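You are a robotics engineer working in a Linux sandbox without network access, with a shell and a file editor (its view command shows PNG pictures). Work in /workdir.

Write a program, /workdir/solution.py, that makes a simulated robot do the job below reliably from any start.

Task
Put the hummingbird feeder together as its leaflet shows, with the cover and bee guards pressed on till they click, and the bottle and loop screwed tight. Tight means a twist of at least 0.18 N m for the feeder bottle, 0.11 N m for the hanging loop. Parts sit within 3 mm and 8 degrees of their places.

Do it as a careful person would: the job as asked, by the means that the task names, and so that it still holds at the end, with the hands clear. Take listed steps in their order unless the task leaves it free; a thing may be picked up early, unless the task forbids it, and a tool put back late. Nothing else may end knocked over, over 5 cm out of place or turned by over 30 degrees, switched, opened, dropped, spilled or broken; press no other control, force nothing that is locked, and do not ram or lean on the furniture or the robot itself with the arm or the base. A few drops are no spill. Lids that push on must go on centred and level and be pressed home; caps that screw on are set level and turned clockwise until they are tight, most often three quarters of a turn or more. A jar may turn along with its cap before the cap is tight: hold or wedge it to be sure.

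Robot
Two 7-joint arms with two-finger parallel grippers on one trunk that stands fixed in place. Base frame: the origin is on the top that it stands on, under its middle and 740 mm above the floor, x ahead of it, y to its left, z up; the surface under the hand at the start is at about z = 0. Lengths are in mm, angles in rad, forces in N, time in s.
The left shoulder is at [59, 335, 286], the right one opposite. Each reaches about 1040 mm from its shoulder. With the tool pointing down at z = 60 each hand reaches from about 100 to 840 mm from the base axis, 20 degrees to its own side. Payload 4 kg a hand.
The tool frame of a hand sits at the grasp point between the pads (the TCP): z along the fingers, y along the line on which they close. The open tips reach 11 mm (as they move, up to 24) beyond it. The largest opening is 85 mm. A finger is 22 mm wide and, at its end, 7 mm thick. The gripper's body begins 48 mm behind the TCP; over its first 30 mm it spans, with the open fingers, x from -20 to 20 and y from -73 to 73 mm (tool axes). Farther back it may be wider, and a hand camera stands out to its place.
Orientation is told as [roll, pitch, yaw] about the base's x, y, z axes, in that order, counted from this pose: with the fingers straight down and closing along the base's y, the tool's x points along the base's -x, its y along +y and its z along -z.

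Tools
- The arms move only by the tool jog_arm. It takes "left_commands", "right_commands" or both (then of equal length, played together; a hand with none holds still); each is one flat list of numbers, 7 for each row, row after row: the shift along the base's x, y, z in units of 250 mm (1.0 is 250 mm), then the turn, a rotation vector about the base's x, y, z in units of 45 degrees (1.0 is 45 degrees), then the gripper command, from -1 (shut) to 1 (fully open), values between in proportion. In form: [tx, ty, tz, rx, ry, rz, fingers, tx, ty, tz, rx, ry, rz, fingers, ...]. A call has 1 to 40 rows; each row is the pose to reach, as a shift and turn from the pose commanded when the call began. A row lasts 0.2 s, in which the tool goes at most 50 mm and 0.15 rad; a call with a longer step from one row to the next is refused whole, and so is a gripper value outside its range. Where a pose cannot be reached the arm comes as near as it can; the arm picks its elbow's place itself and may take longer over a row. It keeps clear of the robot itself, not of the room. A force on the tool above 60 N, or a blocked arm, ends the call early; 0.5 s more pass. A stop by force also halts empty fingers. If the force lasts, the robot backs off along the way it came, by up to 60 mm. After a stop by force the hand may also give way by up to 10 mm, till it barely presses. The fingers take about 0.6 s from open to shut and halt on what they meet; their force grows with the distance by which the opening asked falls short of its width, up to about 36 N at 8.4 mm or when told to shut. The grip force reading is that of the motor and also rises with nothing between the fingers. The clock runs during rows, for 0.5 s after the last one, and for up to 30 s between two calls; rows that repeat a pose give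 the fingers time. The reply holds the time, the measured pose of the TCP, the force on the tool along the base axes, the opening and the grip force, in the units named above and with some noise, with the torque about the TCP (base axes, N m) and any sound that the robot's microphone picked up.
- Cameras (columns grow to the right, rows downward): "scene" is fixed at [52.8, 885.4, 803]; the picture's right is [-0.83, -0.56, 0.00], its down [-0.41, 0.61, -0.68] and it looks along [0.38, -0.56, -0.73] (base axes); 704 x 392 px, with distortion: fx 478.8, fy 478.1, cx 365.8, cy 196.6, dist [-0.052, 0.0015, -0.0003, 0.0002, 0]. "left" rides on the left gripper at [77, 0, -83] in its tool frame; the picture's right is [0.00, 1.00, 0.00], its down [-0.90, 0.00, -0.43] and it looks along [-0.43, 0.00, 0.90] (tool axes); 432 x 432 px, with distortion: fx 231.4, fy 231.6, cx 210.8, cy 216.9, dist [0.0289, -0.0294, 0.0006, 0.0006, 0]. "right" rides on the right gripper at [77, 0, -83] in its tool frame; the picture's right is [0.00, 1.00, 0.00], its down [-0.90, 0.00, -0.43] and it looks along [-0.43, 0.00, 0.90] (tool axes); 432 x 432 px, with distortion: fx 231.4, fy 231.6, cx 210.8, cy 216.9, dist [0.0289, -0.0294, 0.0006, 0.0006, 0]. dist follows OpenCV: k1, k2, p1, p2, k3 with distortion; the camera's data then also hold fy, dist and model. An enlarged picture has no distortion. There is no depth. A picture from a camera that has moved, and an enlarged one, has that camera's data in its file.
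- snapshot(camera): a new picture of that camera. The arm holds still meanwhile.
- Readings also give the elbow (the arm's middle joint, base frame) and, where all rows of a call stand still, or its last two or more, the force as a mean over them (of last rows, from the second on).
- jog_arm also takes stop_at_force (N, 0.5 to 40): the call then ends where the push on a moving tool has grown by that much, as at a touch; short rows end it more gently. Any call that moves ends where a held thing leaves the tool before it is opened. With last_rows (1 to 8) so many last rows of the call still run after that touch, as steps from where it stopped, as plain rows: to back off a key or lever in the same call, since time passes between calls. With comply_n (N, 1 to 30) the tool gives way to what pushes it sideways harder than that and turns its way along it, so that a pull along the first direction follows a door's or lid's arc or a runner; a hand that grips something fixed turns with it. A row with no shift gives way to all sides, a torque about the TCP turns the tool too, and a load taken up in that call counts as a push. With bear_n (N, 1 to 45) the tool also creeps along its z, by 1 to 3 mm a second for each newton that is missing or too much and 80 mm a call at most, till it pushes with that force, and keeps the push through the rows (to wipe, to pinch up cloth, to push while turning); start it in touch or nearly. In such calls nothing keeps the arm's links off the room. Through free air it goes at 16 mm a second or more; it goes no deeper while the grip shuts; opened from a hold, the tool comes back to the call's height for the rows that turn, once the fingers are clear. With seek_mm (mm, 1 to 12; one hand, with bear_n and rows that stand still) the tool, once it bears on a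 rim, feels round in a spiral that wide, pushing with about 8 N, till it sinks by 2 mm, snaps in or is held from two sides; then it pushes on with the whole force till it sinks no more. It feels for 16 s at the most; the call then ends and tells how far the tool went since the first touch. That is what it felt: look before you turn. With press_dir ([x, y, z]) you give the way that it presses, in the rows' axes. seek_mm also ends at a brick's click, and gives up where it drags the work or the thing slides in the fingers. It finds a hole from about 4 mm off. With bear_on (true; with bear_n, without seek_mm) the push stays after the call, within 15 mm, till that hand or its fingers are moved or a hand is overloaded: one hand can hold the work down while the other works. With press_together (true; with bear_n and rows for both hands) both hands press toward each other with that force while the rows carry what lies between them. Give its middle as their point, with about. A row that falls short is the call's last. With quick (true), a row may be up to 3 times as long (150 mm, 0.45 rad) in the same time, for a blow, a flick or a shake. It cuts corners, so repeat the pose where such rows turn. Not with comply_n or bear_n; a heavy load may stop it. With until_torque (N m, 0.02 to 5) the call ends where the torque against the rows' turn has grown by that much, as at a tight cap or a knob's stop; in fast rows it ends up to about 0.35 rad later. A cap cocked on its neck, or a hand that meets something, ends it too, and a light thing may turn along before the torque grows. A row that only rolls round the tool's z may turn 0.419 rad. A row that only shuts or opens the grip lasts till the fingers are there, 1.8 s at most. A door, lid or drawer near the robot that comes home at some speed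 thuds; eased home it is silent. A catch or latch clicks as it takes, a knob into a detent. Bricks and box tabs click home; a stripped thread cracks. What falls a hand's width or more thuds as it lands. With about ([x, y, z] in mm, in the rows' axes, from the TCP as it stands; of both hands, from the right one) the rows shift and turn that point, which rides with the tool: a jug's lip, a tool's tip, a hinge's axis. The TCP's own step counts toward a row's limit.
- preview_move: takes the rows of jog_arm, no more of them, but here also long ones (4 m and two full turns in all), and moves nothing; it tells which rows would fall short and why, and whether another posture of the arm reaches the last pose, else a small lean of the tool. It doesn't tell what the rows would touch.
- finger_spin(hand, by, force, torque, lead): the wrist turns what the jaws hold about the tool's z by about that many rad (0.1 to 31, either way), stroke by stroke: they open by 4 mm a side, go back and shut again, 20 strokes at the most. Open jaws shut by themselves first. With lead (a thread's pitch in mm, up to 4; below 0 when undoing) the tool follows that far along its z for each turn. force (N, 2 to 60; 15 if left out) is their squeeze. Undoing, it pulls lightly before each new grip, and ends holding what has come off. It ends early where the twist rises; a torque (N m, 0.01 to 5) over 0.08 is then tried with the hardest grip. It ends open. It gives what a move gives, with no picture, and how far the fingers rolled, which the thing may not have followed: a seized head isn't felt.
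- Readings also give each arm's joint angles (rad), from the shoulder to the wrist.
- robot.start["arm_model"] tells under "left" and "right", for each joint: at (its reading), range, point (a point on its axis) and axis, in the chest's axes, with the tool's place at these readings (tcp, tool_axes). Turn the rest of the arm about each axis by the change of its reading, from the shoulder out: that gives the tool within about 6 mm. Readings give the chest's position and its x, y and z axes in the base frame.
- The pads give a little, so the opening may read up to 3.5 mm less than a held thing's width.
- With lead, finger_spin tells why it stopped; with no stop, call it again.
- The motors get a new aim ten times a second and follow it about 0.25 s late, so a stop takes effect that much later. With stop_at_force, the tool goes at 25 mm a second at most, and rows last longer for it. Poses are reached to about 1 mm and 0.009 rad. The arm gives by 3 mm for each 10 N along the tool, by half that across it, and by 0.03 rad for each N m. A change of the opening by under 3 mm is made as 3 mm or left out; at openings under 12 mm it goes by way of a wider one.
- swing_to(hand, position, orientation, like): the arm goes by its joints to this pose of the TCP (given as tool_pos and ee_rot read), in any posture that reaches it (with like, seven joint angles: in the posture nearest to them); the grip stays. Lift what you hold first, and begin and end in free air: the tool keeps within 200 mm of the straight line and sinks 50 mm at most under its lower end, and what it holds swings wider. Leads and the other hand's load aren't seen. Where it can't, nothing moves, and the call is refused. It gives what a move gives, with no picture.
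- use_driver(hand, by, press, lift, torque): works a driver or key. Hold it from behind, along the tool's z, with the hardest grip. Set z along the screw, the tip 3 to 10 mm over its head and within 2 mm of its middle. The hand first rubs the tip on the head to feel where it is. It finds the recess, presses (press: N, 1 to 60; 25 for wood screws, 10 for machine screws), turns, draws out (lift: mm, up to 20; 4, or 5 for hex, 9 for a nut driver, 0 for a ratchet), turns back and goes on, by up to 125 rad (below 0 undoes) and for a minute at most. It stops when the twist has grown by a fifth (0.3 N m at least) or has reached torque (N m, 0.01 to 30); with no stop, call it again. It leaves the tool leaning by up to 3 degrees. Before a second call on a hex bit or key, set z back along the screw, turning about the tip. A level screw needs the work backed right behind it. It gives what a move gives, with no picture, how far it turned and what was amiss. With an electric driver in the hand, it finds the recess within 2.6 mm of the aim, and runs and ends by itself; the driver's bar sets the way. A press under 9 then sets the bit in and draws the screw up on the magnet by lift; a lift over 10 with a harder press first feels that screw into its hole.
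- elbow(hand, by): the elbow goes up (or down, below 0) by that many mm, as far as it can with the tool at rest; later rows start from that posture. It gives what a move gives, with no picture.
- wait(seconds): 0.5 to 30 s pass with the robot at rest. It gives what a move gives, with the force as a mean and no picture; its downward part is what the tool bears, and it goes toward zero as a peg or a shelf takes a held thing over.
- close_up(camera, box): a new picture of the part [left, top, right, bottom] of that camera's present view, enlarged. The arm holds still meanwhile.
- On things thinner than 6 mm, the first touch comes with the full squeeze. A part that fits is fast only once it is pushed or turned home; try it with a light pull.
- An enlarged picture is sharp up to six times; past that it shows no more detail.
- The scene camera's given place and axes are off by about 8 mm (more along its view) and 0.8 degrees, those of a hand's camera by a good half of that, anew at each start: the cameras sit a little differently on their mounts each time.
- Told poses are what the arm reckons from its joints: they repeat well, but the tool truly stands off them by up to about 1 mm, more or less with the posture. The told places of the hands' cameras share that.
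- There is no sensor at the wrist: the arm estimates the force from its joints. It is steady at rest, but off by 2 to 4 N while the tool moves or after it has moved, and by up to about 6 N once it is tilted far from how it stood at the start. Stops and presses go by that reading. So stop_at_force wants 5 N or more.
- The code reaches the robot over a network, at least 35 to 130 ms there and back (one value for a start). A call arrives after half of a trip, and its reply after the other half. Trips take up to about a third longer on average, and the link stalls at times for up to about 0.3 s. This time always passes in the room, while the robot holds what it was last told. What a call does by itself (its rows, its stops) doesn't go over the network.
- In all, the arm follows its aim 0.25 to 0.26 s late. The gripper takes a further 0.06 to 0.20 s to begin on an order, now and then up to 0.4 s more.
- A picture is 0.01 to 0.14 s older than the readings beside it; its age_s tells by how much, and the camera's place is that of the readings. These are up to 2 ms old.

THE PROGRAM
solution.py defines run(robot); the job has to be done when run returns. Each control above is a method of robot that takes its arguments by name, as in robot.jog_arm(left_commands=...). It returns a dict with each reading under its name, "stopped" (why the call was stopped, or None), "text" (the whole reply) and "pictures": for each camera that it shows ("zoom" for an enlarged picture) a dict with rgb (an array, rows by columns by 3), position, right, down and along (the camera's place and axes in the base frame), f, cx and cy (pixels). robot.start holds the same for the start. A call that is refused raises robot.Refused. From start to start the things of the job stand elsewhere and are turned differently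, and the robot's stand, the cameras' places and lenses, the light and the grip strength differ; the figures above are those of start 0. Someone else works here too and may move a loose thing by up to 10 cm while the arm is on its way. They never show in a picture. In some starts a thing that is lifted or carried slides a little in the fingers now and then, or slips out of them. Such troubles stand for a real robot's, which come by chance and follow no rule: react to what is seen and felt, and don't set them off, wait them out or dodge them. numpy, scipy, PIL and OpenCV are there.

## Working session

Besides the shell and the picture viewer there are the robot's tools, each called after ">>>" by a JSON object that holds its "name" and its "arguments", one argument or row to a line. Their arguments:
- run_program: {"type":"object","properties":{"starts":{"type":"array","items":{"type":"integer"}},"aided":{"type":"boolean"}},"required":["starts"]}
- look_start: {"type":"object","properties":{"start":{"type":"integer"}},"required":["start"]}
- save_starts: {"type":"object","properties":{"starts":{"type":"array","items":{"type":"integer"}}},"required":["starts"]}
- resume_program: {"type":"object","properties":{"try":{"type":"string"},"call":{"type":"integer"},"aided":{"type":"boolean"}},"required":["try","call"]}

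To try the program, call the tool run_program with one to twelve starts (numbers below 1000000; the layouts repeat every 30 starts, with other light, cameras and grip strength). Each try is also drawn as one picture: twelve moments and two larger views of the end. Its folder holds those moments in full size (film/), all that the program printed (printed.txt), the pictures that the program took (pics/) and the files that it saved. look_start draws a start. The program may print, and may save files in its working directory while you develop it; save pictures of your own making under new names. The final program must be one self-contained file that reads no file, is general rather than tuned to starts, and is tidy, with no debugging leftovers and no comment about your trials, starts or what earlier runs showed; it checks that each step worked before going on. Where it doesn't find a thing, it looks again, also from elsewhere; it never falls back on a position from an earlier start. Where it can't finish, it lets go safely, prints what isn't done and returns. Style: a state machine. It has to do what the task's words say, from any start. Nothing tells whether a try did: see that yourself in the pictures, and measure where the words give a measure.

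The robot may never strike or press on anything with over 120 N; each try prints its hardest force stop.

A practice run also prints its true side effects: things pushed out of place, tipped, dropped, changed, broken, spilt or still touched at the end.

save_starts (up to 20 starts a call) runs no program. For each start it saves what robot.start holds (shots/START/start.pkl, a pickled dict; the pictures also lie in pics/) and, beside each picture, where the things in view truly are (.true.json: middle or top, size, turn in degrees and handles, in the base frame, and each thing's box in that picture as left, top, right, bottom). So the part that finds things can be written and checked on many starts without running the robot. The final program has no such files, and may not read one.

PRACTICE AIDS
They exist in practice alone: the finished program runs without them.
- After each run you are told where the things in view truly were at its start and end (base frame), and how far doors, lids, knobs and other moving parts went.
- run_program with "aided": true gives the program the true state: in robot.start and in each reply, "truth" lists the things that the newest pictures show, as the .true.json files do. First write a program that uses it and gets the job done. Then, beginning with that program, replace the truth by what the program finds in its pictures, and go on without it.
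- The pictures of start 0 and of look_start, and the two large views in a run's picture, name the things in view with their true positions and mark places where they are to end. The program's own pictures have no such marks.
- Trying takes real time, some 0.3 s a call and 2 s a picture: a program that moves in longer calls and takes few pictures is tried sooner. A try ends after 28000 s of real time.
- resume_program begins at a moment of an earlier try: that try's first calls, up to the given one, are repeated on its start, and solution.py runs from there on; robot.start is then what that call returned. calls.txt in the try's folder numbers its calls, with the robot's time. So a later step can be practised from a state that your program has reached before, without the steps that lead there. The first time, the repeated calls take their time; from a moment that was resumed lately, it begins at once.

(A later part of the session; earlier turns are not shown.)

View /workdir/dev/a.png

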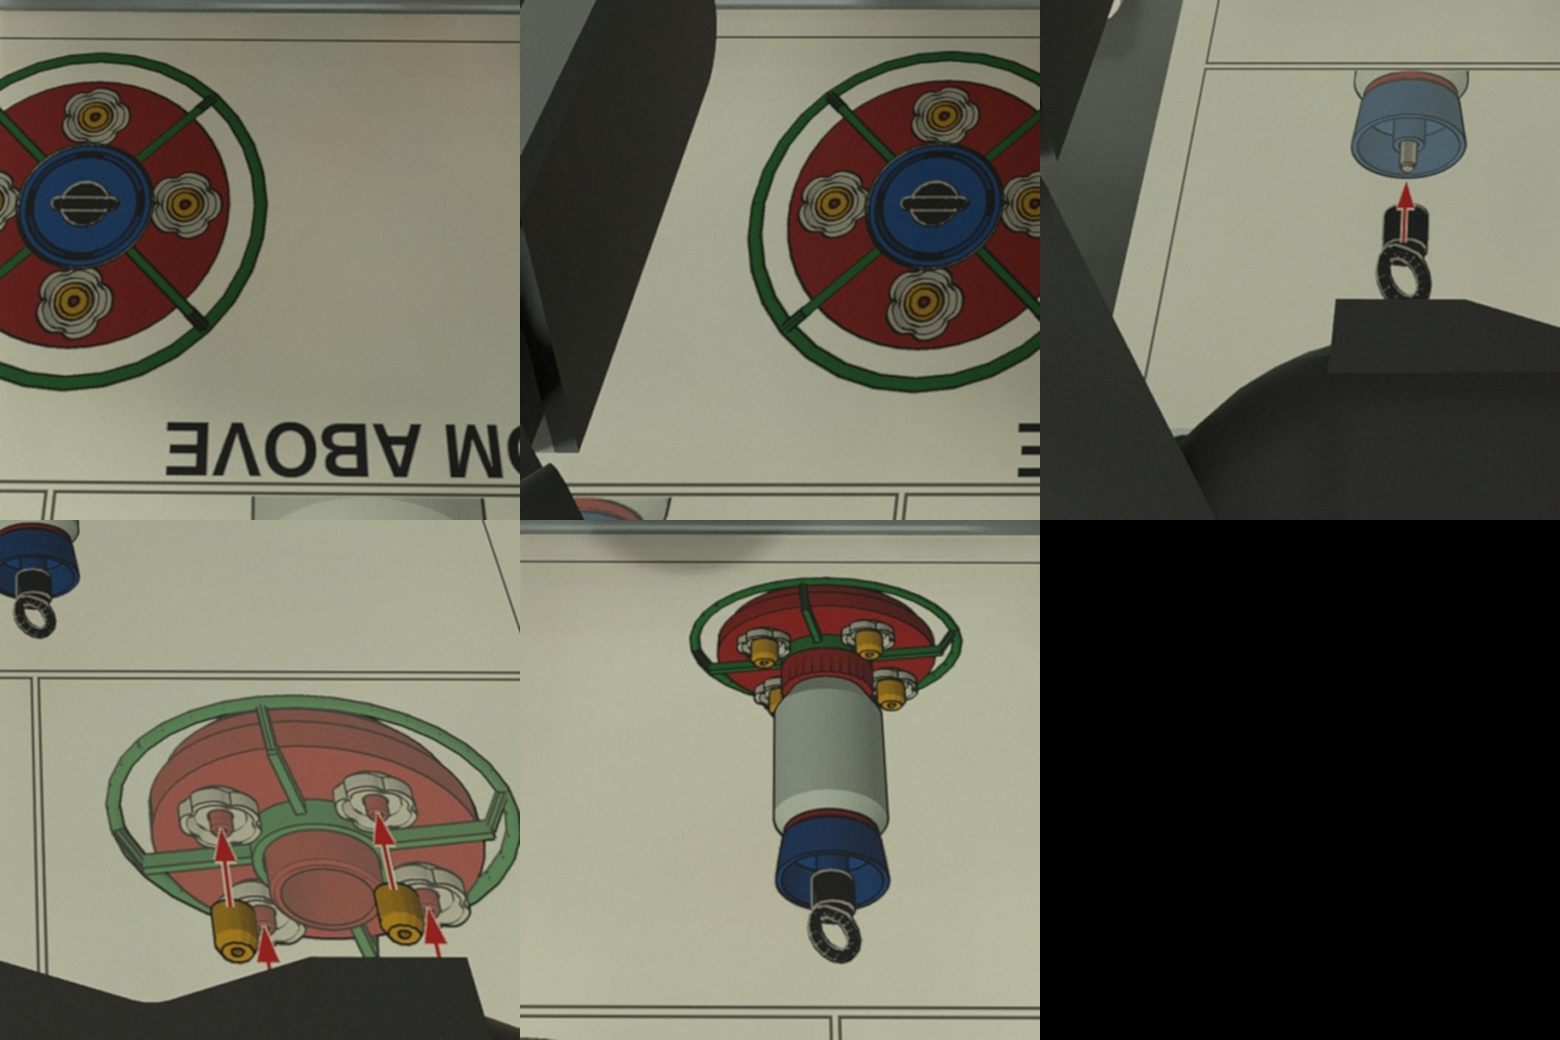

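```bash
cd /workdir && cat dev/mk.sh && wc -l src/* && dev/mk.sh && wc -l solution.py && awk 'length>120{print FILENAME": "FNR": "length}' src/*.py | head -50; python -m pyflakes solution.py 2>&1 | head -30
```

```text
#!/bin/bash
cd /workdir; cat src/[a-y]_*.py "$@" > solution.py; python3 -m py_compile solution.py
  121 src/a_head.py
  247 src/b_arm.py
  101 src/c_view.py
  181 src/d_parts.py
  193 src/e_overview.py
  176 src/f_fit.py
  181 src/g_bench.py
  278 src/h_hand.py
  142 src/i_eye.py
  436 src/j_job.py
 2056 total
2056 solution.py
src/b_arm.py: 40: 123
src/d_parts.py: 57: 124
src/e_overview.py: 49: 128
src/e_overview.py: 106: 129
src/f_fit.py: 172: 122
src/g_bench.py: 72: 121
src/h_hand.py: 133: 125
src/h_hand.py: 173: 123
src/i_eye.py: 24: 128
python3.13: No module named pyflakes
```

```bash
cd /workdir && cat src/a_head.py src/b_arm.py
```

```text
"""Puts the hummingbird feeder together in the order of its leaflet.

The left hand does the work, guided by its own camera. The right hand holds the feeder
against turning while the bottle and the loop are tightened, and measures their twist.
Lengths are in mm, angles in rad, forces in N.
"""
import functools
import heapq
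import itertools
import math
from contextlib import suppress
from dataclasses import dataclass
from enum import Enum, auto

import cv2
import numpy as np
from scipy import ndimage, optimize
from scipy.spatial.transform import Rotation

PI, TAU = math.pi, math.tau
UP = np.array([0.0, 0.0, 1.0])
NO_COLUMNS = np.empty((0, 4))    # things are mapped as upright columns: x, y, radius, top


class Trouble(Exception):
    """A step did not work as planned; it may be tried again."""


class Lost(Trouble):
    """A part is not where it was last seen."""


class Blocked(Trouble):
    """The map shows no way for the hand."""


class Bumped(Lost):
    """The hand has met something that is not on the map."""


# --------------------------------------------------------------------------- geometry

def wrap(angle, period=TAU):
    return (angle + period / 2) % period - period / 2


def norm(v):
    return float(np.linalg.norm(v))


def heading(angle):
    return np.array([math.cos(angle), math.sin(angle), 0.0])


def turn_z(a):
    c, s = math.cos(a), math.sin(a)
    return np.array([[c, -s, 0], [s, c, 0], [0, 0, 1.0]])


def turn_y(a):
    c, s = math.cos(a), math.sin(a)
    return np.array([[c, 0, s], [0, 1.0, 0], [-s, 0, c]])


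def rotation(vector):
    return Rotation.from_rotvec(vector).as_matrix()


def rotation_vector(matrix):
    return Rotation.from_matrix(matrix).as_rotvec()


def circle(radius, z, count=72):
    a = np.arange(count) * TAU / count
    return np.c_[radius * np.cos(a), radius * np.sin(a), np.full(count, float(z))]


@dataclass
class Frame:
    """A place and three axes (the columns of R)."""
    p: np.ndarray
    R: np.ndarray

    def __matmul__(self, other):
        return Frame(self.p + self.R @ other.p, self.R @ other.R)

    def inverse(self):
        return Frame(-self.R.T @ self.p, self.R.T)

    def apply(self, points):
        return self.p + np.asarray(points, float) @ self.R.T

    def moved(self, shift):
        return Frame(self.p + shift, self.R)

    def back(self, distance):
        return self.moved(-distance * self.R[:, 2])

    @property
    def yaw(self):
        return math.atan2(-self.R[0, 1], self.R[1, 1])

    @property
    def lean(self):
        """For a tool: how far it is tipped about its closing line; above 0 its camera goes up."""
        z = turn_z(-self.yaw) @ self.R[:, 2]
        return math.atan2(-z[0], -z[2])


ORIGIN = Frame(np.zeros(3), np.eye(3))
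FINGERS_DOWN = np.diag([-1.0, 1.0, -1.0])


def tool_pose(p, yaw, lean=0.0):
    return Frame(np.array(p, float), turn_z(yaw) @ turn_y(lean) @ FINGERS_DOWN)


def upright(p, yaw=0.0):
    return Frame(np.array(p, float), turn_z(yaw))


# --------------------------------------------------------------------------- the arm

UPPER_ARM, FOREARM, WRIST_TO_TCP = 421.0, 314.0, 310.0
FOREARM_ROLL, WRIST_BEND, TOOL_ROLL = 4, 5, 6    # their places among the joint angles
FULL_OPENING = 85.0
ROW_SHIFT, ROW_TURN, MAX_ROWS = 45.0, 0.14, 40
CAMERA_MOUNT = Frame(np.array([76.9, 0.0, -82.7]),
                     np.array([[0.0, -0.9028, -0.4300], [1.0, 0.0, 0.0], [0.0, -0.4300, 0.9028]]))


def tip_reach(gap):
    """How far the fingertips stand beyond the TCP at this opening."""
    return math.sqrt(57.14 ** 2 - (gap / 2 - 4.9) ** 2) - 32.65


@functools.lru_cache
def hand_balls(gap):
    """Balls (x, y, z, radius) in the tool frame that cover the hand."""
    tip, half = tip_reach(gap), gap / 2
    balls = [(0, 0, -70, 23), (-46, 0, -92, 20), (82, 0, -94, 21), (55, 0, -110, 12),
             (55, -28, -140, 22), (55, 28, -140, 22)]
    balls += [(0, 0, -z, 43 if z < 220 else 52) for z in range(112, 330, 35)]
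    for side in (-1, 1):
        balls += [(x, side * (half + 4), tip - 4, 4) for x in (-7, 0, 7)]
        balls += [(x, side * (half + 5), tip - z, 6) for x in (-5.5, 5.5) for z in (12, 22, 31)]
        balls += [(0, side * (half + 15), tip - 46, 17), (0, side * (0.6 * half + 32), tip / 2 - 58, 19),
                  (0, side * (0.2 * half + 46), -76, 19), (0, side * (0.5 * half + 10), tip / 2 - 52, 18)]
    return np.array(balls, float)


def hand_pieces(gap):
    """Convex pieces in the tool frame that cover what the hand's camera sees of the hand."""
    tip, half = tip_reach(gap), gap / 2

    def block(*levels):
        return np.array([(x, y, z) for wide, inner, outer, z in levels for x in (-wide, wide) for y in (inner, outer)])

    finger = [block((12, half - 0.5, half + 8.5, tip + 1), (12, half - 0.5, half + 11, tip - 38)),
              block((15, half - 1, half + 20, tip - 34), (21, 0.3 * half - 3, 0.4 * half + 58, -62))]
    return [piece * [1, side, 1] for piece in finger for side in (-1, 1)] + [block((22, -45, 45, -47), (40, -45, 45, -75))]


def line(start, goal, step=ROW_SHIFT, turn_step=ROW_TURN):
    """Poses on the straight way from start (left out) to goal."""
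    shift, turn = goal.p - start.p, rotation_vector(goal.R @ start.R.T)
    n = max(1, math.ceil(max(norm(shift) / step, norm(turn) / turn_step)))
    return [Frame(start.p + shift * k / n, rotation(turn * k / n) @ start.R) for k in range(1, n + 1)]


def told_camera(picture):
    return Frame(np.array(picture["position"], float), np.c_[picture["right"], picture["down"], picture["along"]])


class Link:
    """The robot, its latest readings and the number of clicks heard so far."""

    def __init__(self, robot):
        self.robot, self.reply, self.clicks = robot, robot.start, 0

    def act(self, control, **arguments):
        self.reply = getattr(self.robot, control)(**arguments)
        self.clicks += any(text.startswith("heard") and ("snap" in text or "click" in text)
                           for text in self.reply["text"].splitlines())


class Arm:
    """One arm: readings, rows of motion and what it can reach."""

    def __init__(self, link, side):
        start = link.robot.start
        self.link, self.side, self.asked = link, side, FULL_OPENING
        joints = start["arm_model"][side]["point"]
        self.shoulder = np.array([*joints[0][:2], joints[1][2]]) + start["chest position"]
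        self.offsets, self.offset = [], np.zeros(3)
        self.aim = self.pose

    def read(self, name):
        return self.link.reply[f"{self.side}_{name}"]

    @property
    def pose(self):
        turn = Rotation.from_euler("xyz", self.read("ee_rot")).as_matrix()
        return Frame(self.offset + self.read("tool_pos"), turn @ FINGERS_DOWN)

    @property
    def gap(self):
        return self.read("finger_gap")

    def picture(self, box=None):
        """A picture from this hand's camera. Its told place also shows the offset of the pose readings."""
        robot = self.link.robot
        picture = (robot.close_up(camera=self.side, box=box)["pictures"]["zoom"] if box
                   else robot.snapshot(camera=self.side)["pictures"][self.side])
        self.offsets.append((told_camera(picture) @ CAMERA_MOUNT.inverse()).p - self.read("tool_pos"))
        change = np.median(self.offsets, 0) - self.offset
        self.offset, self.aim = self.offset + change, self.aim.moved(change)
        return picture

    def rows(self, path):
        grip = min(1.0, max(-1.0, 2 * self.asked / FULL_OPENING - 1))
        flat, last = [], np.zeros(3)
        for pose in path:
            turn = rotation_vector(pose.R @ self.aim.R.T)
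            last = turn * (1 - TAU / norm(turn)) if norm(turn - last) > PI else turn
            flat += [*((pose.p - self.aim.p) / 250), *(last / (PI / 4)), grip]
        return {f"{self.side}_commands": [float(v) for v in flat]}

    def reckon(self, goal):
        """Rows count from the commanded pose. Small misses are mostly scatter; large ones show where it lies."""
        pose = self.pose
        shift, turn = pose.p - goal.p, rotation_vector(pose.R @ goal.R.T)
        self.aim = Frame(goal.p + shift * np.where(np.abs(shift) > 0.9, 1.0, 0.25),
                         rotation(turn * np.where(np.abs(turn) > 0.009, 1.0, 0.25)) @ goal.R)
        return norm(shift)

    def follow(self, path, **options):
        """Runs the poses as rows; tells why the robot stopped early, or None."""
        for first in range(0, len(path), MAX_ROWS):
            part = path[first:first + MAX_ROWS]
            self.link.act("jog_arm", **self.rows(part), **options)
            miss = self.reckon(part[-1])
            if self.link.reply["stopped"] or miss > 25:
                return self.link.reply["stopped"] or "fell short"
        return None

    def go(self, goal):
        return self.follow(line(self.aim, goal) + [goal])

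    def feel(self, goal, force=7.0, step=3.0):
        """Goes slowly toward the goal; tells whether it was stopped on the way."""
        return self.follow(line(self.aim, goal, step), stop_at_force=force) is not None

    def rise(self, by):
        return self.go(self.aim.moved(UP * by))

    def fingers(self, gap):
        self.asked = gap
        self.follow([self.aim] * 3)
        return self.gap

    def reaches(self, path):
        """Asks the robot whether it can follow the path."""
        stride = math.ceil(len(path) / MAX_ROWS)
        return "short" not in self.link.robot.preview_move(**self.rows(path[::-1][::stride][::-1]))["text"]

    def raise_elbow(self):
        """Turns the elbow back up when it has drifted to a side."""
        wrist = self.pose.back(WRIST_TO_TCP).p - self.shoulder
        side = np.cross(UP, wrist)
        if abs((self.read("elbow") - self.shoulder) @ side) > 130 * norm(side):
            self.link.act("elbow", hand=self.side, by=300)
            self.reckon(self.aim)

    def climb(self, z, distance):
        """Goes up to that height, and there to that distance from the shoulder with the fingers straight down."""
        start = self.polar_now()
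        self.follow(self.arc([start, np.r_[start[:2], max(start[2], min(z, start[2] + 120)), start[3:]],
                              np.array([min(start[0], distance), start[1], z, start[3], 0.0])]))

    def turn_joint(self, joint, to):
        """Turns one joint of the wrist alone, to that reading."""
        start, joints = self.aim, self.read("joint angles")
        wrist, z = start.back(WRIST_TO_TCP).p, start.R[:, 2]
        forearm = wrist - self.read("elbow")
        axis = {FOREARM_ROLL: forearm, WRIST_BEND: np.cross(forearm, z) * joints[WRIST_BEND], TOOL_ROLL: z}[joint]
        turn = axis * (to - joints[joint]) / norm(axis)
        shares = np.linspace(0, 1, 2 + int(norm(turn) / ROW_TURN))
        self.follow([Frame(wrist, rotation(turn * share) @ start.R).back(-WRIST_TO_TCP) for share in [*shares[1:], 1]])

    def unflip(self):
        """Steep leans can leave the wrist flipped over, which costs it its roll. Turns it back, high in the air."""
        joints = self.read("joint angles")
        if joints[WRIST_BEND] > 0 or abs(joints[FOREARM_ROLL]) < PI / 2:
            return
        self.climb(420, 380)
        easy = self.from_polar([*self.polar_now()[:3], -PI, 0])
        for joint, to in (WRIST_BEND, -0.6), (TOOL_ROLL, 0), (FOREARM_ROLL, 0), (WRIST_BEND, 1.2):
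            self.turn_joint(joint, to)
        self.go(easy)

    def tour(self, stations):
        """A wide picture from each of these polar poses."""
        pictures, self.asked = [], FULL_OPENING
        self.climb(stations[0][2], 540)
        for station in stations:
            self.unflip()
            self.follow(self.arc([self.polar_now(), np.array(station)]))
            self.raise_elbow()
            pictures.append(self.picture())
        return pictures

    def polar(self, pose):
        """Distance and bearing from the shoulder, height, yaw against that bearing, lean."""
        x, y, _ = pose.p - self.shoulder
        bearing = math.atan2(y, x)
        return np.array([math.hypot(x, y), bearing, pose.p[2], (pose.yaw - bearing) % TAU - TAU, pose.lean])

    def polar_now(self):
        """The present polar pose, its yaw on the side of the wrist's dead zone that the wrist is on."""
        now, roll = self.polar(self.aim), self.read("joint angles")[TOOL_ROLL] * np.sign(self.shoulder[1])
        if roll < -1.0 and now[3] < -1.5 * PI:
            now[3] += TAU
        if roll > 1.0 and now[3] > -0.5 * PI:
            now[3] -= TAU
        return now

    def from_polar(self, polar):
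        distance, bearing, z, twist, lean = polar
        x, y, _ = self.shoulder + distance * heading(bearing)
        return tool_pose([x, y, z], bearing + twist, lean)

    def arc(self, corners, step=ROW_SHIFT):
        """A path round the shoulder through polar poses, with a halt at each."""
        path = []
        for a, b in zip(corners, corners[1:]):
            d = np.abs(b - a)
            length = math.hypot(d[0], d[1] * max(a[0], b[0]), d[2])
            turn = math.hypot(b[1] + b[3] - a[1] - a[3], d[4])
            if length > 0.5 or turn > 0.005:
                n = math.ceil(max(length / step, turn / ROW_TURN))
                path += [self.from_polar(a + (b - a) * k / n) for k in [*range(1, n + 1), n]]
        return path or [self.from_polar(corners[-1])]

    def strain(self, pose):
        """0 for an easy pose, more toward the joints' ends, infinite out of reach."""
        wrist = pose.back(WRIST_TO_TCP).p - self.shoulder
        span = norm(wrist)
        if not 252 < span < 722:
            return math.inf
        bearing = math.atan2(wrist[1], wrist[0])
        rise = math.asin(wrist[2] / span) + math.acos(
            (UPPER_ARM ** 2 + span ** 2 - FOREARM ** 2) / (2 * UPPER_ARM * span))
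        forearm = (wrist - UPPER_ARM * (math.cos(rise) * heading(bearing) + math.sin(rise) * UP)) / FOREARM
        bend = math.acos(min(1.0, forearm @ pose.R[:, 2]))
        side = heading(bearing + PI / 2)
        hinge = np.cross(forearm, pose.R[:, 2]) + 0.1 * side
        hinge /= norm(hinge)
        swing = math.acos(np.clip(hinge @ side, -1, 1))
        roll = math.acos(np.clip(-hinge @ pose.R[:, 1], -1, 1))
        twist = abs(self.polar(pose)[3] + PI)
        if bend > 1.95:
            return math.inf
        over = [(285 - span) / 40, (span - 680) / 40, (bend - 1.6) / 0.3, (swing - 1.3) / 0.8,
                (roll - 2.4) / 0.5, (twist - 2.4) / 0.6]
        return sum(max(0.0, v) ** 2 for v in over)
```

```bash
cd /workdir && cat src/c_view.py src/d_parts.py src/e_overview.py
```

```text
# --------------------------------------------------------------------------- pictures

class View:
    """A picture without distortion and the place of its camera."""

    def __init__(self, picture, mount_error, gap=FULL_OPENING):
        self.gap = gap
        self.rgb = np.ascontiguousarray(picture["rgb"])
        self.f, self.centre = picture["f"], np.array([picture["cx"], picture["cy"]]) - 0.5
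        if "dist" in picture:
            lens = [[self.f, 0, self.centre[0]], [0, picture["fy"], self.centre[1]], [0, 0, 1]]
            ideal = [[self.f, 0, self.centre[0]], [0, self.f, self.centre[1]], [0, 0, 1]]
            maps = cv2.initUndistortRectifyMap(np.array(lens), np.array(picture["dist"], float), None,
                                               np.array(ideal), self.rgb.shape[1::-1], cv2.CV_32FC1)
            self.rgb = cv2.remap(self.rgb, *maps, cv2.INTER_CUBIC, borderMode=cv2.BORDER_REPLICATE)
        self.told = told_camera(picture)
        self.tool = self.told @ CAMERA_MOUNT.inverse()
        self.camera = self.told @ mount_error

    def project(self, points):
        local = (np.asarray(points, float) - self.camera.p) @ self.camera.R
        return self.centre + self.f * local[..., :2] / np.maximum(local[..., 2:], 1e-3)

    def on_level(self, pixels, z):
        """The points at height z that these pixels show."""
        flat = (np.asarray(pixels, float) - self.centre) / self.f
        rays = np.concatenate([flat, np.ones_like(flat[..., :1])], -1) @ self.camera.R.T
        return self.camera.p + rays * (np.asarray(z)[..., None] - self.camera.p[2]) / rays[..., 2:]

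    def scale(self, point):
        """Pixels per mm at a point."""
        return self.f / ((point - self.camera.p) @ self.camera.R[:, 2])

    def behind(self, centres, radii):
        """A mask of the pixels that balls in the base frame hide."""
        rows, cols = np.mgrid[1:self.rgb.shape[0]:3, 1:self.rgb.shape[1]:3]
        rays = np.dstack([cols - self.centre[0], rows - self.centre[1], np.full(rows.shape, self.f)])
        rays /= np.linalg.norm(rays, axis=2, keepdims=True)
        local = (centres - self.camera.p) @ self.camera.R
        limit = (local ** 2).sum(1) - radii ** 2
        hidden = (rays @ local[limit > 0].T > np.sqrt(limit[limit > 0])).any(2)
        return cv2.resize(hidden.astype(np.uint8), self.rgb.shape[1::-1], interpolation=cv2.INTER_NEAREST) > 0

    def behind_hand(self, margin):
        balls = hand_balls(self.gap)
        balls = balls[(balls[:, 0] < 50) & (balls[:, 2] > -120)]
        return self.behind(self.tool.apply(balls[:, :3]), balls[:, 3] + margin)

    def level_map(self, z):
        """The homography from x and y on a level to pixels."""
        lens = np.array([[self.f, 0, self.centre[0]], [0, self.f, self.centre[1]], [0, 0, 1]])
        return lens @ self.camera.R.T @ np.c_[[1, 0, 0], [0, 1, 0], z * UP - self.camera.p]


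def ramp(value, low, high):
    return np.clip((value - low) / (high - low), 0, 1)


def sample(image, pixels):
    """Values of an image between its pixels; NaN outside."""
    pixels = np.asarray(pixels, np.float32)
    grid = pixels.reshape(-1, pixels.shape[-2], 2)
    values = cv2.remap(image, grid, None, cv2.INTER_LINEAR, borderMode=cv2.BORDER_CONSTANT,
                       borderValue=(math.nan,) * 4)
    return values.reshape(pixels.shape[:-1] + image.shape[2:])


def table_colour(views):
    """The colour cast of the grey table, as gains that make it neutral."""
    pixels = np.vstack([view.rgb[:240:4, ::4].reshape(-1, 3) for view in views]).astype(float) + 1
    tint = pixels / pixels.mean(1, keepdims=True)
    grey = tint[(np.ptp(tint, axis=1) < 0.36) & (pixels.mean(1) > 50) & (pixels.max(1) < 245)]
    centre = np.median(grey, 0)
    for spread in (0.10, 0.07, 0.05):
        centre = np.median(grey[np.abs(grey - centre).max(1) < spread], 0)
    return (1 / centre).astype(np.float32)


def tint_maps(rgb, palest=1.0):
    """For each colour of the kit, how much each pixel is of it (0 to 1)."""
    hue, saturation, _ = cv2.split(cv2.cvtColor(rgb, cv2.COLOR_RGB2HSV))

    def tint(middle, width, least):
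        least = min(least, palest)
        return ramp(np.abs(wrap(hue - middle, 360)), width + 8, width) * ramp(saturation, least, least + 0.15)

    return {"red": tint(0, 12, 0.2), "yellow": tint(47, 8, 0.4), "green": tint(130, 25, 0.16),
            "blue": tint(218, 16, 0.35), "grey": ramp(saturation, 0.34, 0.22)}


def colour_maps(view, gains, per_mm):
    """The tints, and what is white or black against its surroundings."""
    rgb = cv2.GaussianBlur(view.rgb.astype(np.float32) * gains, (0, 0), 0.6) + 4
    small = cv2.resize(np.clip(rgb.mean(2), 0, 255).astype(np.uint8), None, fx=0.25 / per_mm, fy=0.25 / per_mm,
                       interpolation=cv2.INTER_AREA)
    around = cv2.resize(cv2.medianBlur(small, 17), rgb.shape[1::-1]).astype(np.float32) + 1
    maps = tint_maps(rgb)
    return {**maps, "white": maps["grey"] * ramp(rgb.mean(2) / around, 1.06, 1.3),
            "black": ramp(rgb.max(2) / around, 0.72, 0.5)}


# --------------------------------------------------------------------------- the parts

PORT_CIRCLE = 41.0


def lathe(*profile, at=(0, 0, 0), count=48):
    """The corners of a turned piece, from pairs of radius and height."""
    return np.vstack([circle(radius, z, count) for radius, z in profile]) + at


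def spun(cue, points, count, first=0.0):
    return [(cue, points @ turn_z(first + k * TAU / count).T) for k in range(count)]


def hoop(cue, radius, thickness, count):
    section = circle(thickness, 0, 10)[:, [0, 2, 1]] + [radius, 0, 0]
    return spun(cue, np.vstack([section, section @ turn_z(TAU / count).T]), count)


def bar(inner, outer, low, high):
    return np.array([(x, y, z) for x in (inner, outer) for y in (-1.9, 1.9) for z in (low, high)])


# Each shape is a list of convex pieces with the cue that shows their edges (None: it only hides what is behind).
SHAPES = {
    "basin": [("red", lathe((45, 0), (54.4, 12), (54.9, 23.2), (54.3, 24), count=72))],
    "cover": [("red", lathe((58.5, 0), (58.9, 10.8), count=72)), ("red", lathe((20, 11), (20, 32))),
              ("hole", lathe((16, 33)))]
    + [piece for post in spun("red", lathe((3.7, 17), (3.7, 23), at=(PORT_CIRCLE, 0, 0), count=16), 4)
       for piece in (post, ("hole", lathe((1.4, 24), at=[*post[1].mean(0)[:2], 0], count=16)))],
    "perch ring": [(cue, points + [0, 0, 2.6]) for cue, points in hoop("green", 71.9, 2.4, 32)]
    + spun("green", bar(22, 64, 16, 20), 4, PI / 4) + spun(None, bar(62, 74, 4, 19), 4, PI / 4)
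    + [("green", lathe((24.2, 14), (24.2, 24)))],
    "flower": spun(None, lathe((8.3, 0), (8.3, 9), at=(6.8, 0, 0)), 5)
    + spun("white", lathe((8.3, 10), at=(6.8, 0, 0)), 5) + [("hole", lathe((4.55, 7)))],
    "bee guard": [("yellow", lathe((7.4, 0), (7.4, 11), (5.4, 14))), ("hole", lathe((2, 14)))],
    "bottle": [("red", lathe((24.2, 0), (24.2, 16.8))), (None, lathe((22, 17), (28.5, 30), (28.5, 96), (22, 106))),
               ("rich", lathe((22.8, 106.5), (22.8, 110), (21.5, 111))), ("pale", lathe((4, 111.5), (4, 133.5))),
               ("pale", lathe((4, 133.5), (4, 144.2), (3.1, 145)))],
    "ant moat": [("blue", lathe((23.8, 0), (26.9, 21.3), (26, 22.2))), ("hole", lathe((4.5, 22)))],
    "hanging loop": [("black", lathe((9.9, 0), (9.9, 16.4)))]
    + [(cue, points[:, [2, 0, 1]] + [0, 0, 27.9]) for cue, points in hoop("black", 11, 2.9, 16)],
}


@dataclass(frozen=True)
class Kind:
    """A sort of part. Its own frame has z along its axis and the origin in the middle of its foot."""
    name: str
    count: int
    bulk: tuple            # discs (radius, from z, to z) that cover it
    seat: float            # the height of its foot in the finished feeder
    width: float           # where the fingers take it
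    wall: tuple            # the heights between which they take it; their tips go down to the lower
    opening: float
    period: float = 0.0    # the turn after which it looks the same; 0 for a round part
    rests: tuple = ()      # how it may lie (roll, rise of its axis, height of its middle); set down, it settles to the last

    @property
    def radius(self):
        return max(radius for radius, _, _ in self.bulk)

    @property
    def height(self):
        return self.bulk[-1][2]

    @property
    def gaps(self):
        """The least and most that the opening may read in a good hold."""
        return max(self.width - 4, 1.5), self.width + 3.5

    @property
    def shape(self):
        return SHAPES[self.name]


BASIN = Kind("basin", 1, ((55, 0, 24),), 0, 4.5, (13, 24), 24)
COVER = Kind("cover", 1, ((59, 0, 11), (45, 11, 24), (20, 24, 33)), 17, 39, (17, 33), 54, PI / 2)
PERCH = Kind("perch ring", 1, ((74.5, 0, 24),), 14, 48.5, (17, 24), 62, PI / 2)
FLOWER = Kind("flower", 4, ((15, 0, 10),), 28, 30, (2, 7), 44, TAU / 5)
GUARD = Kind("bee guard", 4, ((7.5, 0, 14),), 35, 15, (5.5, 11), 31, rests=((0, 0.085, 7.2),))
BOTTLE = Kind("bottle", 1, ((28, 0, 111), (4, 111, 145)), 38, 56, (90, 106), 76, rests=((0, 0, 28),))
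MOAT = Kind("ant moat", 1, ((27, 0, 22),), 149, 53.5, (7, 21), 70)
LOOP = Kind("hanging loop", 1, ((10, 0, 17), (14, 17, 42)), 171, 20, (6.5, 16), 38, PI,
            rests=((0, 0, 10), (0.7, -0.07, 9.8), (-0.7, -0.07, 9.8), (0, -0.28, 8.3)))
KINDS = (BASIN, COVER, PERCH, FLOWER, GUARD, BOTTLE, MOAT, LOOP)


@dataclass(frozen=True)
class Fitting:
    """How a kind of part goes on. The heights are those of its foot over the table."""
    rim: float       # it rests this high if it misses
    caught: float    # below this it has gone in
    goal: float      # the hand takes it this far
    hop: float       # the step of the search for its place
    aside: float     # how far the hand stands aside to see past it
    pitch: float = 0.0
    torque: float = 0.0    # the twist to tighten it with, in N m, well above the least that is asked


FITTINGS = {
    COVER: Fitting(24, 21, 17, 1.5, 85),
    PERCH: Fitting(36, 30, 20, 1.5, 0),
    FLOWER: Fitting(41, 36, 32.5, 0.9, 28),
    GUARD: Fitting(41, 38.5, 35, 0.9, 28),
    BOTTLE: Fitting(50, 48.2, 44, 1.2, 60, pitch=4, torque=0.33),
    MOAT: Fitting(183, 158, 148, 0.9, 45),
    LOOP: Fitting(183, 179.5, 175, 0.8, 30, pitch=2, torque=0.24),
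}


def lying(kind, middle, bearing, rest=None):
    """The frame of a part on its side, its top toward the bearing."""
    roll, rise, z = rest or kind.rests[0]
    axes = turn_z(bearing) @ turn_y(PI / 2 - rise) @ turn_z(roll)
    return Frame(np.array([middle[0], middle[1], z]) - axes[:, 2] * kind.height / 2, axes)


@dataclass(eq=False)
class Part:
    kind: Kind
    frame: Frame
    troubles: int = 0
    sure: bool = False    # seen from near by

    @property
    def middle(self):
        return self.frame.apply([0, 0, self.kind.height / 2])

    @property
    def stands(self):
        return self.frame.R[2, 2] > 0.7

    @property
    def upside_down(self):
        return self.frame.R[2, 2] < -0.7

    @property
    def bearing(self):
        """Where the top of a lying part points."""
        return math.atan2(self.frame.R[1, 2], self.frame.R[0, 2])

    @property
    def opening(self):
        return self.kind.opening + 6 * (not self.stands)

    def balls(self):
        """Balls (x, y, z, radius) in its own frame that cover it."""
        balls = []
        for radius, low, high in self.kind.bulk:
            size = min(radius, (high - low) / 2)
            for z in np.linspace(low + size, high - size, math.ceil((high - low) / size) - 1):
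                ring = circle(radius - size, z, 1 if radius == size else math.ceil(4 * (radius - size) / size) + 4)
                balls += [(*c, size) for c in ring]
        return np.array(balls)

    def columns(self):
        """Upright columns (x, y, radius, top) that cover it where it is."""
        if self.stands:
            return np.array([(*self.frame.p[:2], r, self.frame.p[2] + top) for r, _, top in self.kind.bulk])
        balls = self.balls()
        centres = self.frame.apply(balls[:, :3])
        return np.c_[centres[:, :2], balls[:, 3], centres[:, 2] + balls[:, 3]]


def clearance(poses, balls, columns):
    """For each pose, the least distance between balls that ride on the tool and upright columns."""
    places = np.array([pose.apply(balls[:, :3]) for pose in poses])
    least = np.full(len(poses), 60.0)
    for k, centres in enumerate(places):
        low, high = centres[:, :2].min(0) - 105, centres[:, :2].max(0) + 105
        near = columns[np.all((columns[:, :2] + columns[:, 2:3] > low)
                              & (columns[:, :2] - columns[:, 2:3] < high), 1)]
        if len(near):
            aside = np.hypot(centres[:, :1] - near[:, 0], centres[:, 1:2] - near[:, 1]) - near[:, 2]
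            above = centres[:, 2:] - near[:, 3]
            apart = np.hypot(np.maximum(aside, 0), np.maximum(above, 0)) - balls[:, 3:]
            least[k] = min(least[k], apart.min())
    return least


# --------------------------------------------------------------------------- finding things from above

CELL = 2.0
DIM = 1 / 255    # the least step of brightness


def stencils(kind):
    """The ways in which a kind shows from above: whether it lies, the level, the colour and weighted zones."""
    def ring(low, high, x0=0.0):
        return lambda x, y: (np.hypot(x - x0, y) >= low) & (np.hypot(x - x0, y) <= high)

    def box(low, high, half):
        return lambda x, y: (x >= low) & (x <= high) & (np.abs(y) <= half)

    return {
        BASIN: [(False, 22, "red", [(1, ring(40, 52)), (-1, ring(63, 69))])],
        COVER: [(False, 11, "red", [(1, ring(44, 56)), (-1, ring(66, 72))])],
        PERCH: [(False, 4, "green", [(1.5, ring(70, 74)), (-0.75, ring(58, 64)), (-0.75, ring(80, 86))])],
        FLOWER: [(False, 8, "white", [(1, ring(6.5, 12)), (-0.2, ring(0, 2.5)), (-1, ring(19, 25))])],
        GUARD: [(False, 8, "yellow", [(1, ring(0, 5.5)), (-2, ring(14, 20))])],
        MOAT: [(False, 16, "blue", [(1, ring(0, 23)), (-1, ring(36, 42))])],
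        BOTTLE: [(True, 28, "red", [(0.5, box(-69, -56, 21)), (0.5, box(41, 44, 17)), (-1, box(-36, 22, 22)),
                                    (-0.2, box(56, 66, 20))]),
                 (False, 110, "red", [(1.2, ring(10, 20)), (-1.5, ring(28, 34))])],
        LOOP: [(True, 10, "black", [(0.6, box(-20, -6, 8)), (0.6, ring(9, 13, 7.5)), (-1, ring(27, 32))]),
               (False, 12, "black", [(0.7, ring(0, 8)), (-1.5, ring(20, 26))])],
    }[kind]


def depth_in(mask):
    """How far each cell lies inside a mask."""
    return ndimage.distance_transform_edt(mask) * CELL


class Overview:
    """Wide pictures laid onto the table top, where stencils find the parts."""

    def __init__(self, views, gains, low, high, room):
        self.low, self.size = np.array(low, float), np.ceil(np.subtract(high, low) / CELL).astype(int)
        self.views = []
        for view in views:
            maps = colour_maps(view, gains, view.f / view.camera.p[2])
            maps = {"value": view.rgb.max(2), **{name: np.uint8(255 * shares + 0.5) for name, shares in maps.items()}}
            hidden = view.behind_hand(3)
            for x, y, radius, top in room:
                ends = np.array([[x, y, 0], [x, y, top]])
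                if (ends[1] - view.camera.p) @ view.camera.R[:, 2] > 20:
                    a, b = np.clip(view.project(ends), -3000, 3000).astype(int)
                    cv2.line(hidden.view(np.uint8), a, b, 1, max(1, round(2 * radius * view.f / norm(ends[1] - view.camera.p))))
            self.views.append((view, maps, ~hidden))

    def layer(self, colour, z):
        """The mean of a colour map over the views, and which cells any of them shows."""
        total = weight = 0
        to_mm = np.array([[CELL, 0, self.low[0]], [0, CELL, self.low[1]], [0, 0, 1]])
        x, y = np.meshgrid(*(self.low[k] + CELL * np.arange(self.size[k], dtype=np.float32) for k in (0, 1)))
        for view, maps, shown in self.views:
            value, seen = (cv2.warpPerspective(np.float32(image), view.level_map(z) @ to_mm, self.size,
                                               flags=cv2.INTER_LINEAR | cv2.WARP_INVERSE_MAP)
                           for image in (maps[colour] * np.float32(DIM), shown))
            slant = np.hypot(x - view.camera.p[0], y - view.camera.p[1]) / (view.camera.p[2] - z)
            seen = seen * (slant < 1.25) / (0.3 + slant ** 2) ** 2
            total, weight = total + value * seen, weight + seen
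        return (total / (weight + 1e-6)).astype(np.float32), (weight > 0.05).astype(np.float32)

    def mean_round(self, layer, point, low, high):
        values, seen = layer
        spots = np.vstack([circle(r, 0, 16)[:, :2] for r in np.linspace(low, high, 3)]) + point[:2]
        cells = (spots - self.low) / CELL
        shown = np.nan_to_num(sample(seen, cells))
        return np.nansum(sample(values, cells) * shown) / (shown.sum() + 1e-6)

    def table_margins(self, parts):
        """For each cell, how far the bare table reaches round it once the parts are away."""
        (grey, seen), (value, _) = self.layer("grey", 0), self.layer("value", 0)
        bare = (grey > 0.6) & (seen > 0)
        bare = (bare & (np.abs(np.log((value + DIM) / np.median(value[bare]))) < 0.55)).astype(np.uint8)
        closed = (depth_in(depth_in(np.pad(1 - bare, 70, constant_values=1)) < 130) > 128)[70:-70, 70:-70]
        for x, y, radius, top in np.vstack([part.columns() for part in parts]):
            cell = np.round((np.array([x, y]) - self.low) / CELL).astype(int)
            cv2.circle(bare, cell, round((radius + 8 + 0.5 * top) / CELL), 1, -1)
        return depth_in(cv2.morphologyEx(bare * closed, cv2.MORPH_CLOSE, np.ones((3, 3), np.uint8)))

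    def match(self, layer, zones, bearing):
        """For each cell, how well the zones of a stencil, turned to the bearing, match a layer there."""
        (values, seen), score = layer, 0
        x, y = np.meshgrid(*[np.arange(-44, 45) * CELL] * 2)
        c, s = math.cos(bearing), math.sin(bearing)
        for weight, zone in zones:
            kernel = zone(c * x + s * y, c * y - s * x).astype(np.float32)
            edge = min(np.nonzero(kernel + kernel.T + kernel[::-1] + kernel.T[::-1])[0])
            kernel = kernel[edge:89 - edge, edge:89 - edge] / kernel.sum()
            total, share = (cv2.filter2D(image, -1, kernel, borderType=cv2.BORDER_CONSTANT)
                            for image in (values * seen, seen))
            score = score + weight * total / np.maximum(share, 0.6)
        return score

    def likeness_to_loop(self, layer, point):
        """How closely the brightness round a point follows the outline of a lying loop."""
        patch = np.log(cv2.getRectSubPix(layer[0], (37, 37), (point - self.low) / CELL) + DIM)
        x, y = np.meshgrid(*[np.arange(-14, 15) * CELL] * 2)
        best = 0.0
        for c, s, _ in circle(1, 0, 30):
            along, across = c * x + s * y, c * y - s * x
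            radius = np.hypot(along - 7, across)
            dark = np.maximum((np.abs(along + 12.5) < 8.5) & (np.abs(across) < 10), (radius < 14) * np.where(radius < 8, 0.6, 1))
            template = cv2.GaussianBlur(-dark.astype(np.float32), (0, 0), 1)
            best = max(best, cv2.matchTemplate(patch, template, cv2.TM_CCOEFF_NORMED).max())
        return best

    def find(self, kind, raised=0.0, least=0.45):
        """Likely parts of a kind, the best first."""
        found, grey, value = [], self.layer("grey", 0), self.layer("value", 10 if kind is LOOP else raised + 24)
        for lies, z, colour, zones in stencils(kind):
            layer, bearings = self.layer(colour, raised + z), np.arange(30 if lies else 1) * TAU / 30
            scores = [self.match(layer, zones, bearing).astype(np.float16) for bearing in bearings]
            best = functools.reduce(np.maximum, scores).astype(np.float32)
            for _ in range(12):
                row, col = np.unravel_index(best.argmax(), best.shape)
                middle, score = self.low + CELL * np.array([col, row]), float(best[row, col])
                cv2.circle(best, (int(col), int(row)), round((kind.radius + 8) / CELL), 0, -1)
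                reach = max(kind.radius, kind.height / 2)
                score *= ramp(self.mean_round(grey, middle, reach + 10, reach + 22), 0.2, 0.6)
                if kind in (BASIN, COVER):
                    dark = self.mean_round(value, middle, 0, 9) / (self.mean_round(value, middle, 22, 40) + DIM)
                    score *= ramp(dark, 0.9, 0.7) if kind is COVER else ramp(dark, 0.7, 0.9)
                if kind is LOOP and lies:    # the dark insides of other things are as black
                    score *= 2 * ramp(self.likeness_to_loop(value, middle), 0.76, 0.9)
                bearing = bearings[np.argmax([each[row, col] for each in scores])]
                frame = lying(kind, middle, bearing) if lies else upright([*middle, 0])
                found.append((score, Part(kind, frame)))
        return [part for score, part in sorted(found, key=lambda hit: -hit[0]) if score > least]


def stereo_points(view, others):
    """Points on edges that the view and its neighbours agree about, by a sweep of levels."""
    def grey(v):
        return cv2.GaussianBlur(v.rgb.astype(np.float32) @ np.float32([0.2, 0.4, 0.4]), (0, 0), 0.7)

    def mean(image):
        return cv2.blur(image, (7, 7))

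    own, size = grey(view), view.rgb.shape[1::-1]
    own_mean = mean(own)
    spread = np.sqrt(np.maximum(mean(own * own) - own_mean ** 2, 0))
    hand = view.behind_hand(6)
    images = [grey(other) for other in others]
    for image in images:
        image[hand] = 0
    levels = view.camera.p[2] - 1 / np.linspace(1 / 1300, 1 / 140, 170)
    rows, cols = np.nonzero((spread > 4) & (np.abs(own - own_mean) > 2.5) & ~hand)
    match, best, peak = [], -1.0, 0
    for k, z in enumerate(levels):
        both = []
        for other, image in zip(others, images):
            seen = cv2.warpPerspective(image, other.level_map(z) @ np.linalg.inv(view.level_map(z)), size,
                                       flags=cv2.INTER_LINEAR | cv2.WARP_INVERSE_MAP)
            seen_mean = mean(seen)
            both.append(2 * (mean(own * seen) - own_mean * seen_mean)
                        / (spread ** 2 + mean(seen * seen) - seen_mean ** 2 + 2))
        scores = np.minimum(*both)[rows, cols]
        best, peak = np.maximum(best, scores), np.where(scores > best, k, peak)
        match.append(scores.astype(np.float16))
    rival = functools.reduce(np.maximum, (scores * (np.abs(peak - k) > 4) for k, scores in enumerate(match)))
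    sure = (best > 0.72) & (rival < best - 0.15)
    return view.on_level(np.c_[cols, rows][sure], levels[peak[sure]])


def depth_clouds(views):
    """The points in depth of each view of a row, save the two at its ends."""
    return [stereo_points(view, [before, after]) for before, view, after in zip(views, views[1:], views[2:])]


def room_columns(clouds, parts, least=1):
    """Upright columns (x, y, radius, top) for what is no part, and somewhere at least that many cells thick."""
    cell, low, shape = 8.0, np.array([-150.0, -650.0, 0.0]), (130, 190, 44)
    own = np.vstack([NO_COLUMNS] + [part.columns() for part in parts])
    votes, hits = np.zeros(shape, np.int8), np.zeros(shape, bool)
    for points in clouds:
        apart = np.hypot(points[:, :1] - own[:, 0], points[:, 1:2] - own[:, 1]) - own[:, 2]
        points = points[~((apart < 13) & (points[:, 2:] < own[:, 3] + 25)).any(1) & (points[:, 2] > 7)]
        index = np.floor((points - low) / cell).astype(int)
        counts = np.zeros(shape, np.float32)
        np.add.at(counts, tuple(index[np.all((index >= 0) & (index < shape), 1)].T), 1)
        hits |= counts > 0
        votes += ndimage.uniform_filter(counts, 3) * 27 > 2.5
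    tops = (hits & (votes >= 2)) * (np.arange(shape[2]) + 1) * cell
    tops = ndimage.grey_closing(tops.max(2), size=(5, 5))
    thick = ndimage.grey_opening(tops, least) > 0
    i, j = np.nonzero(ndimage.binary_propagation(thick, mask=thick | (tops > 2 * cell)))
    return np.c_[low[0] + (i + 0.5) * cell, low[1] + (j + 0.5) * cell, np.full(len(i), cell / 2), tops[i, j]]
```

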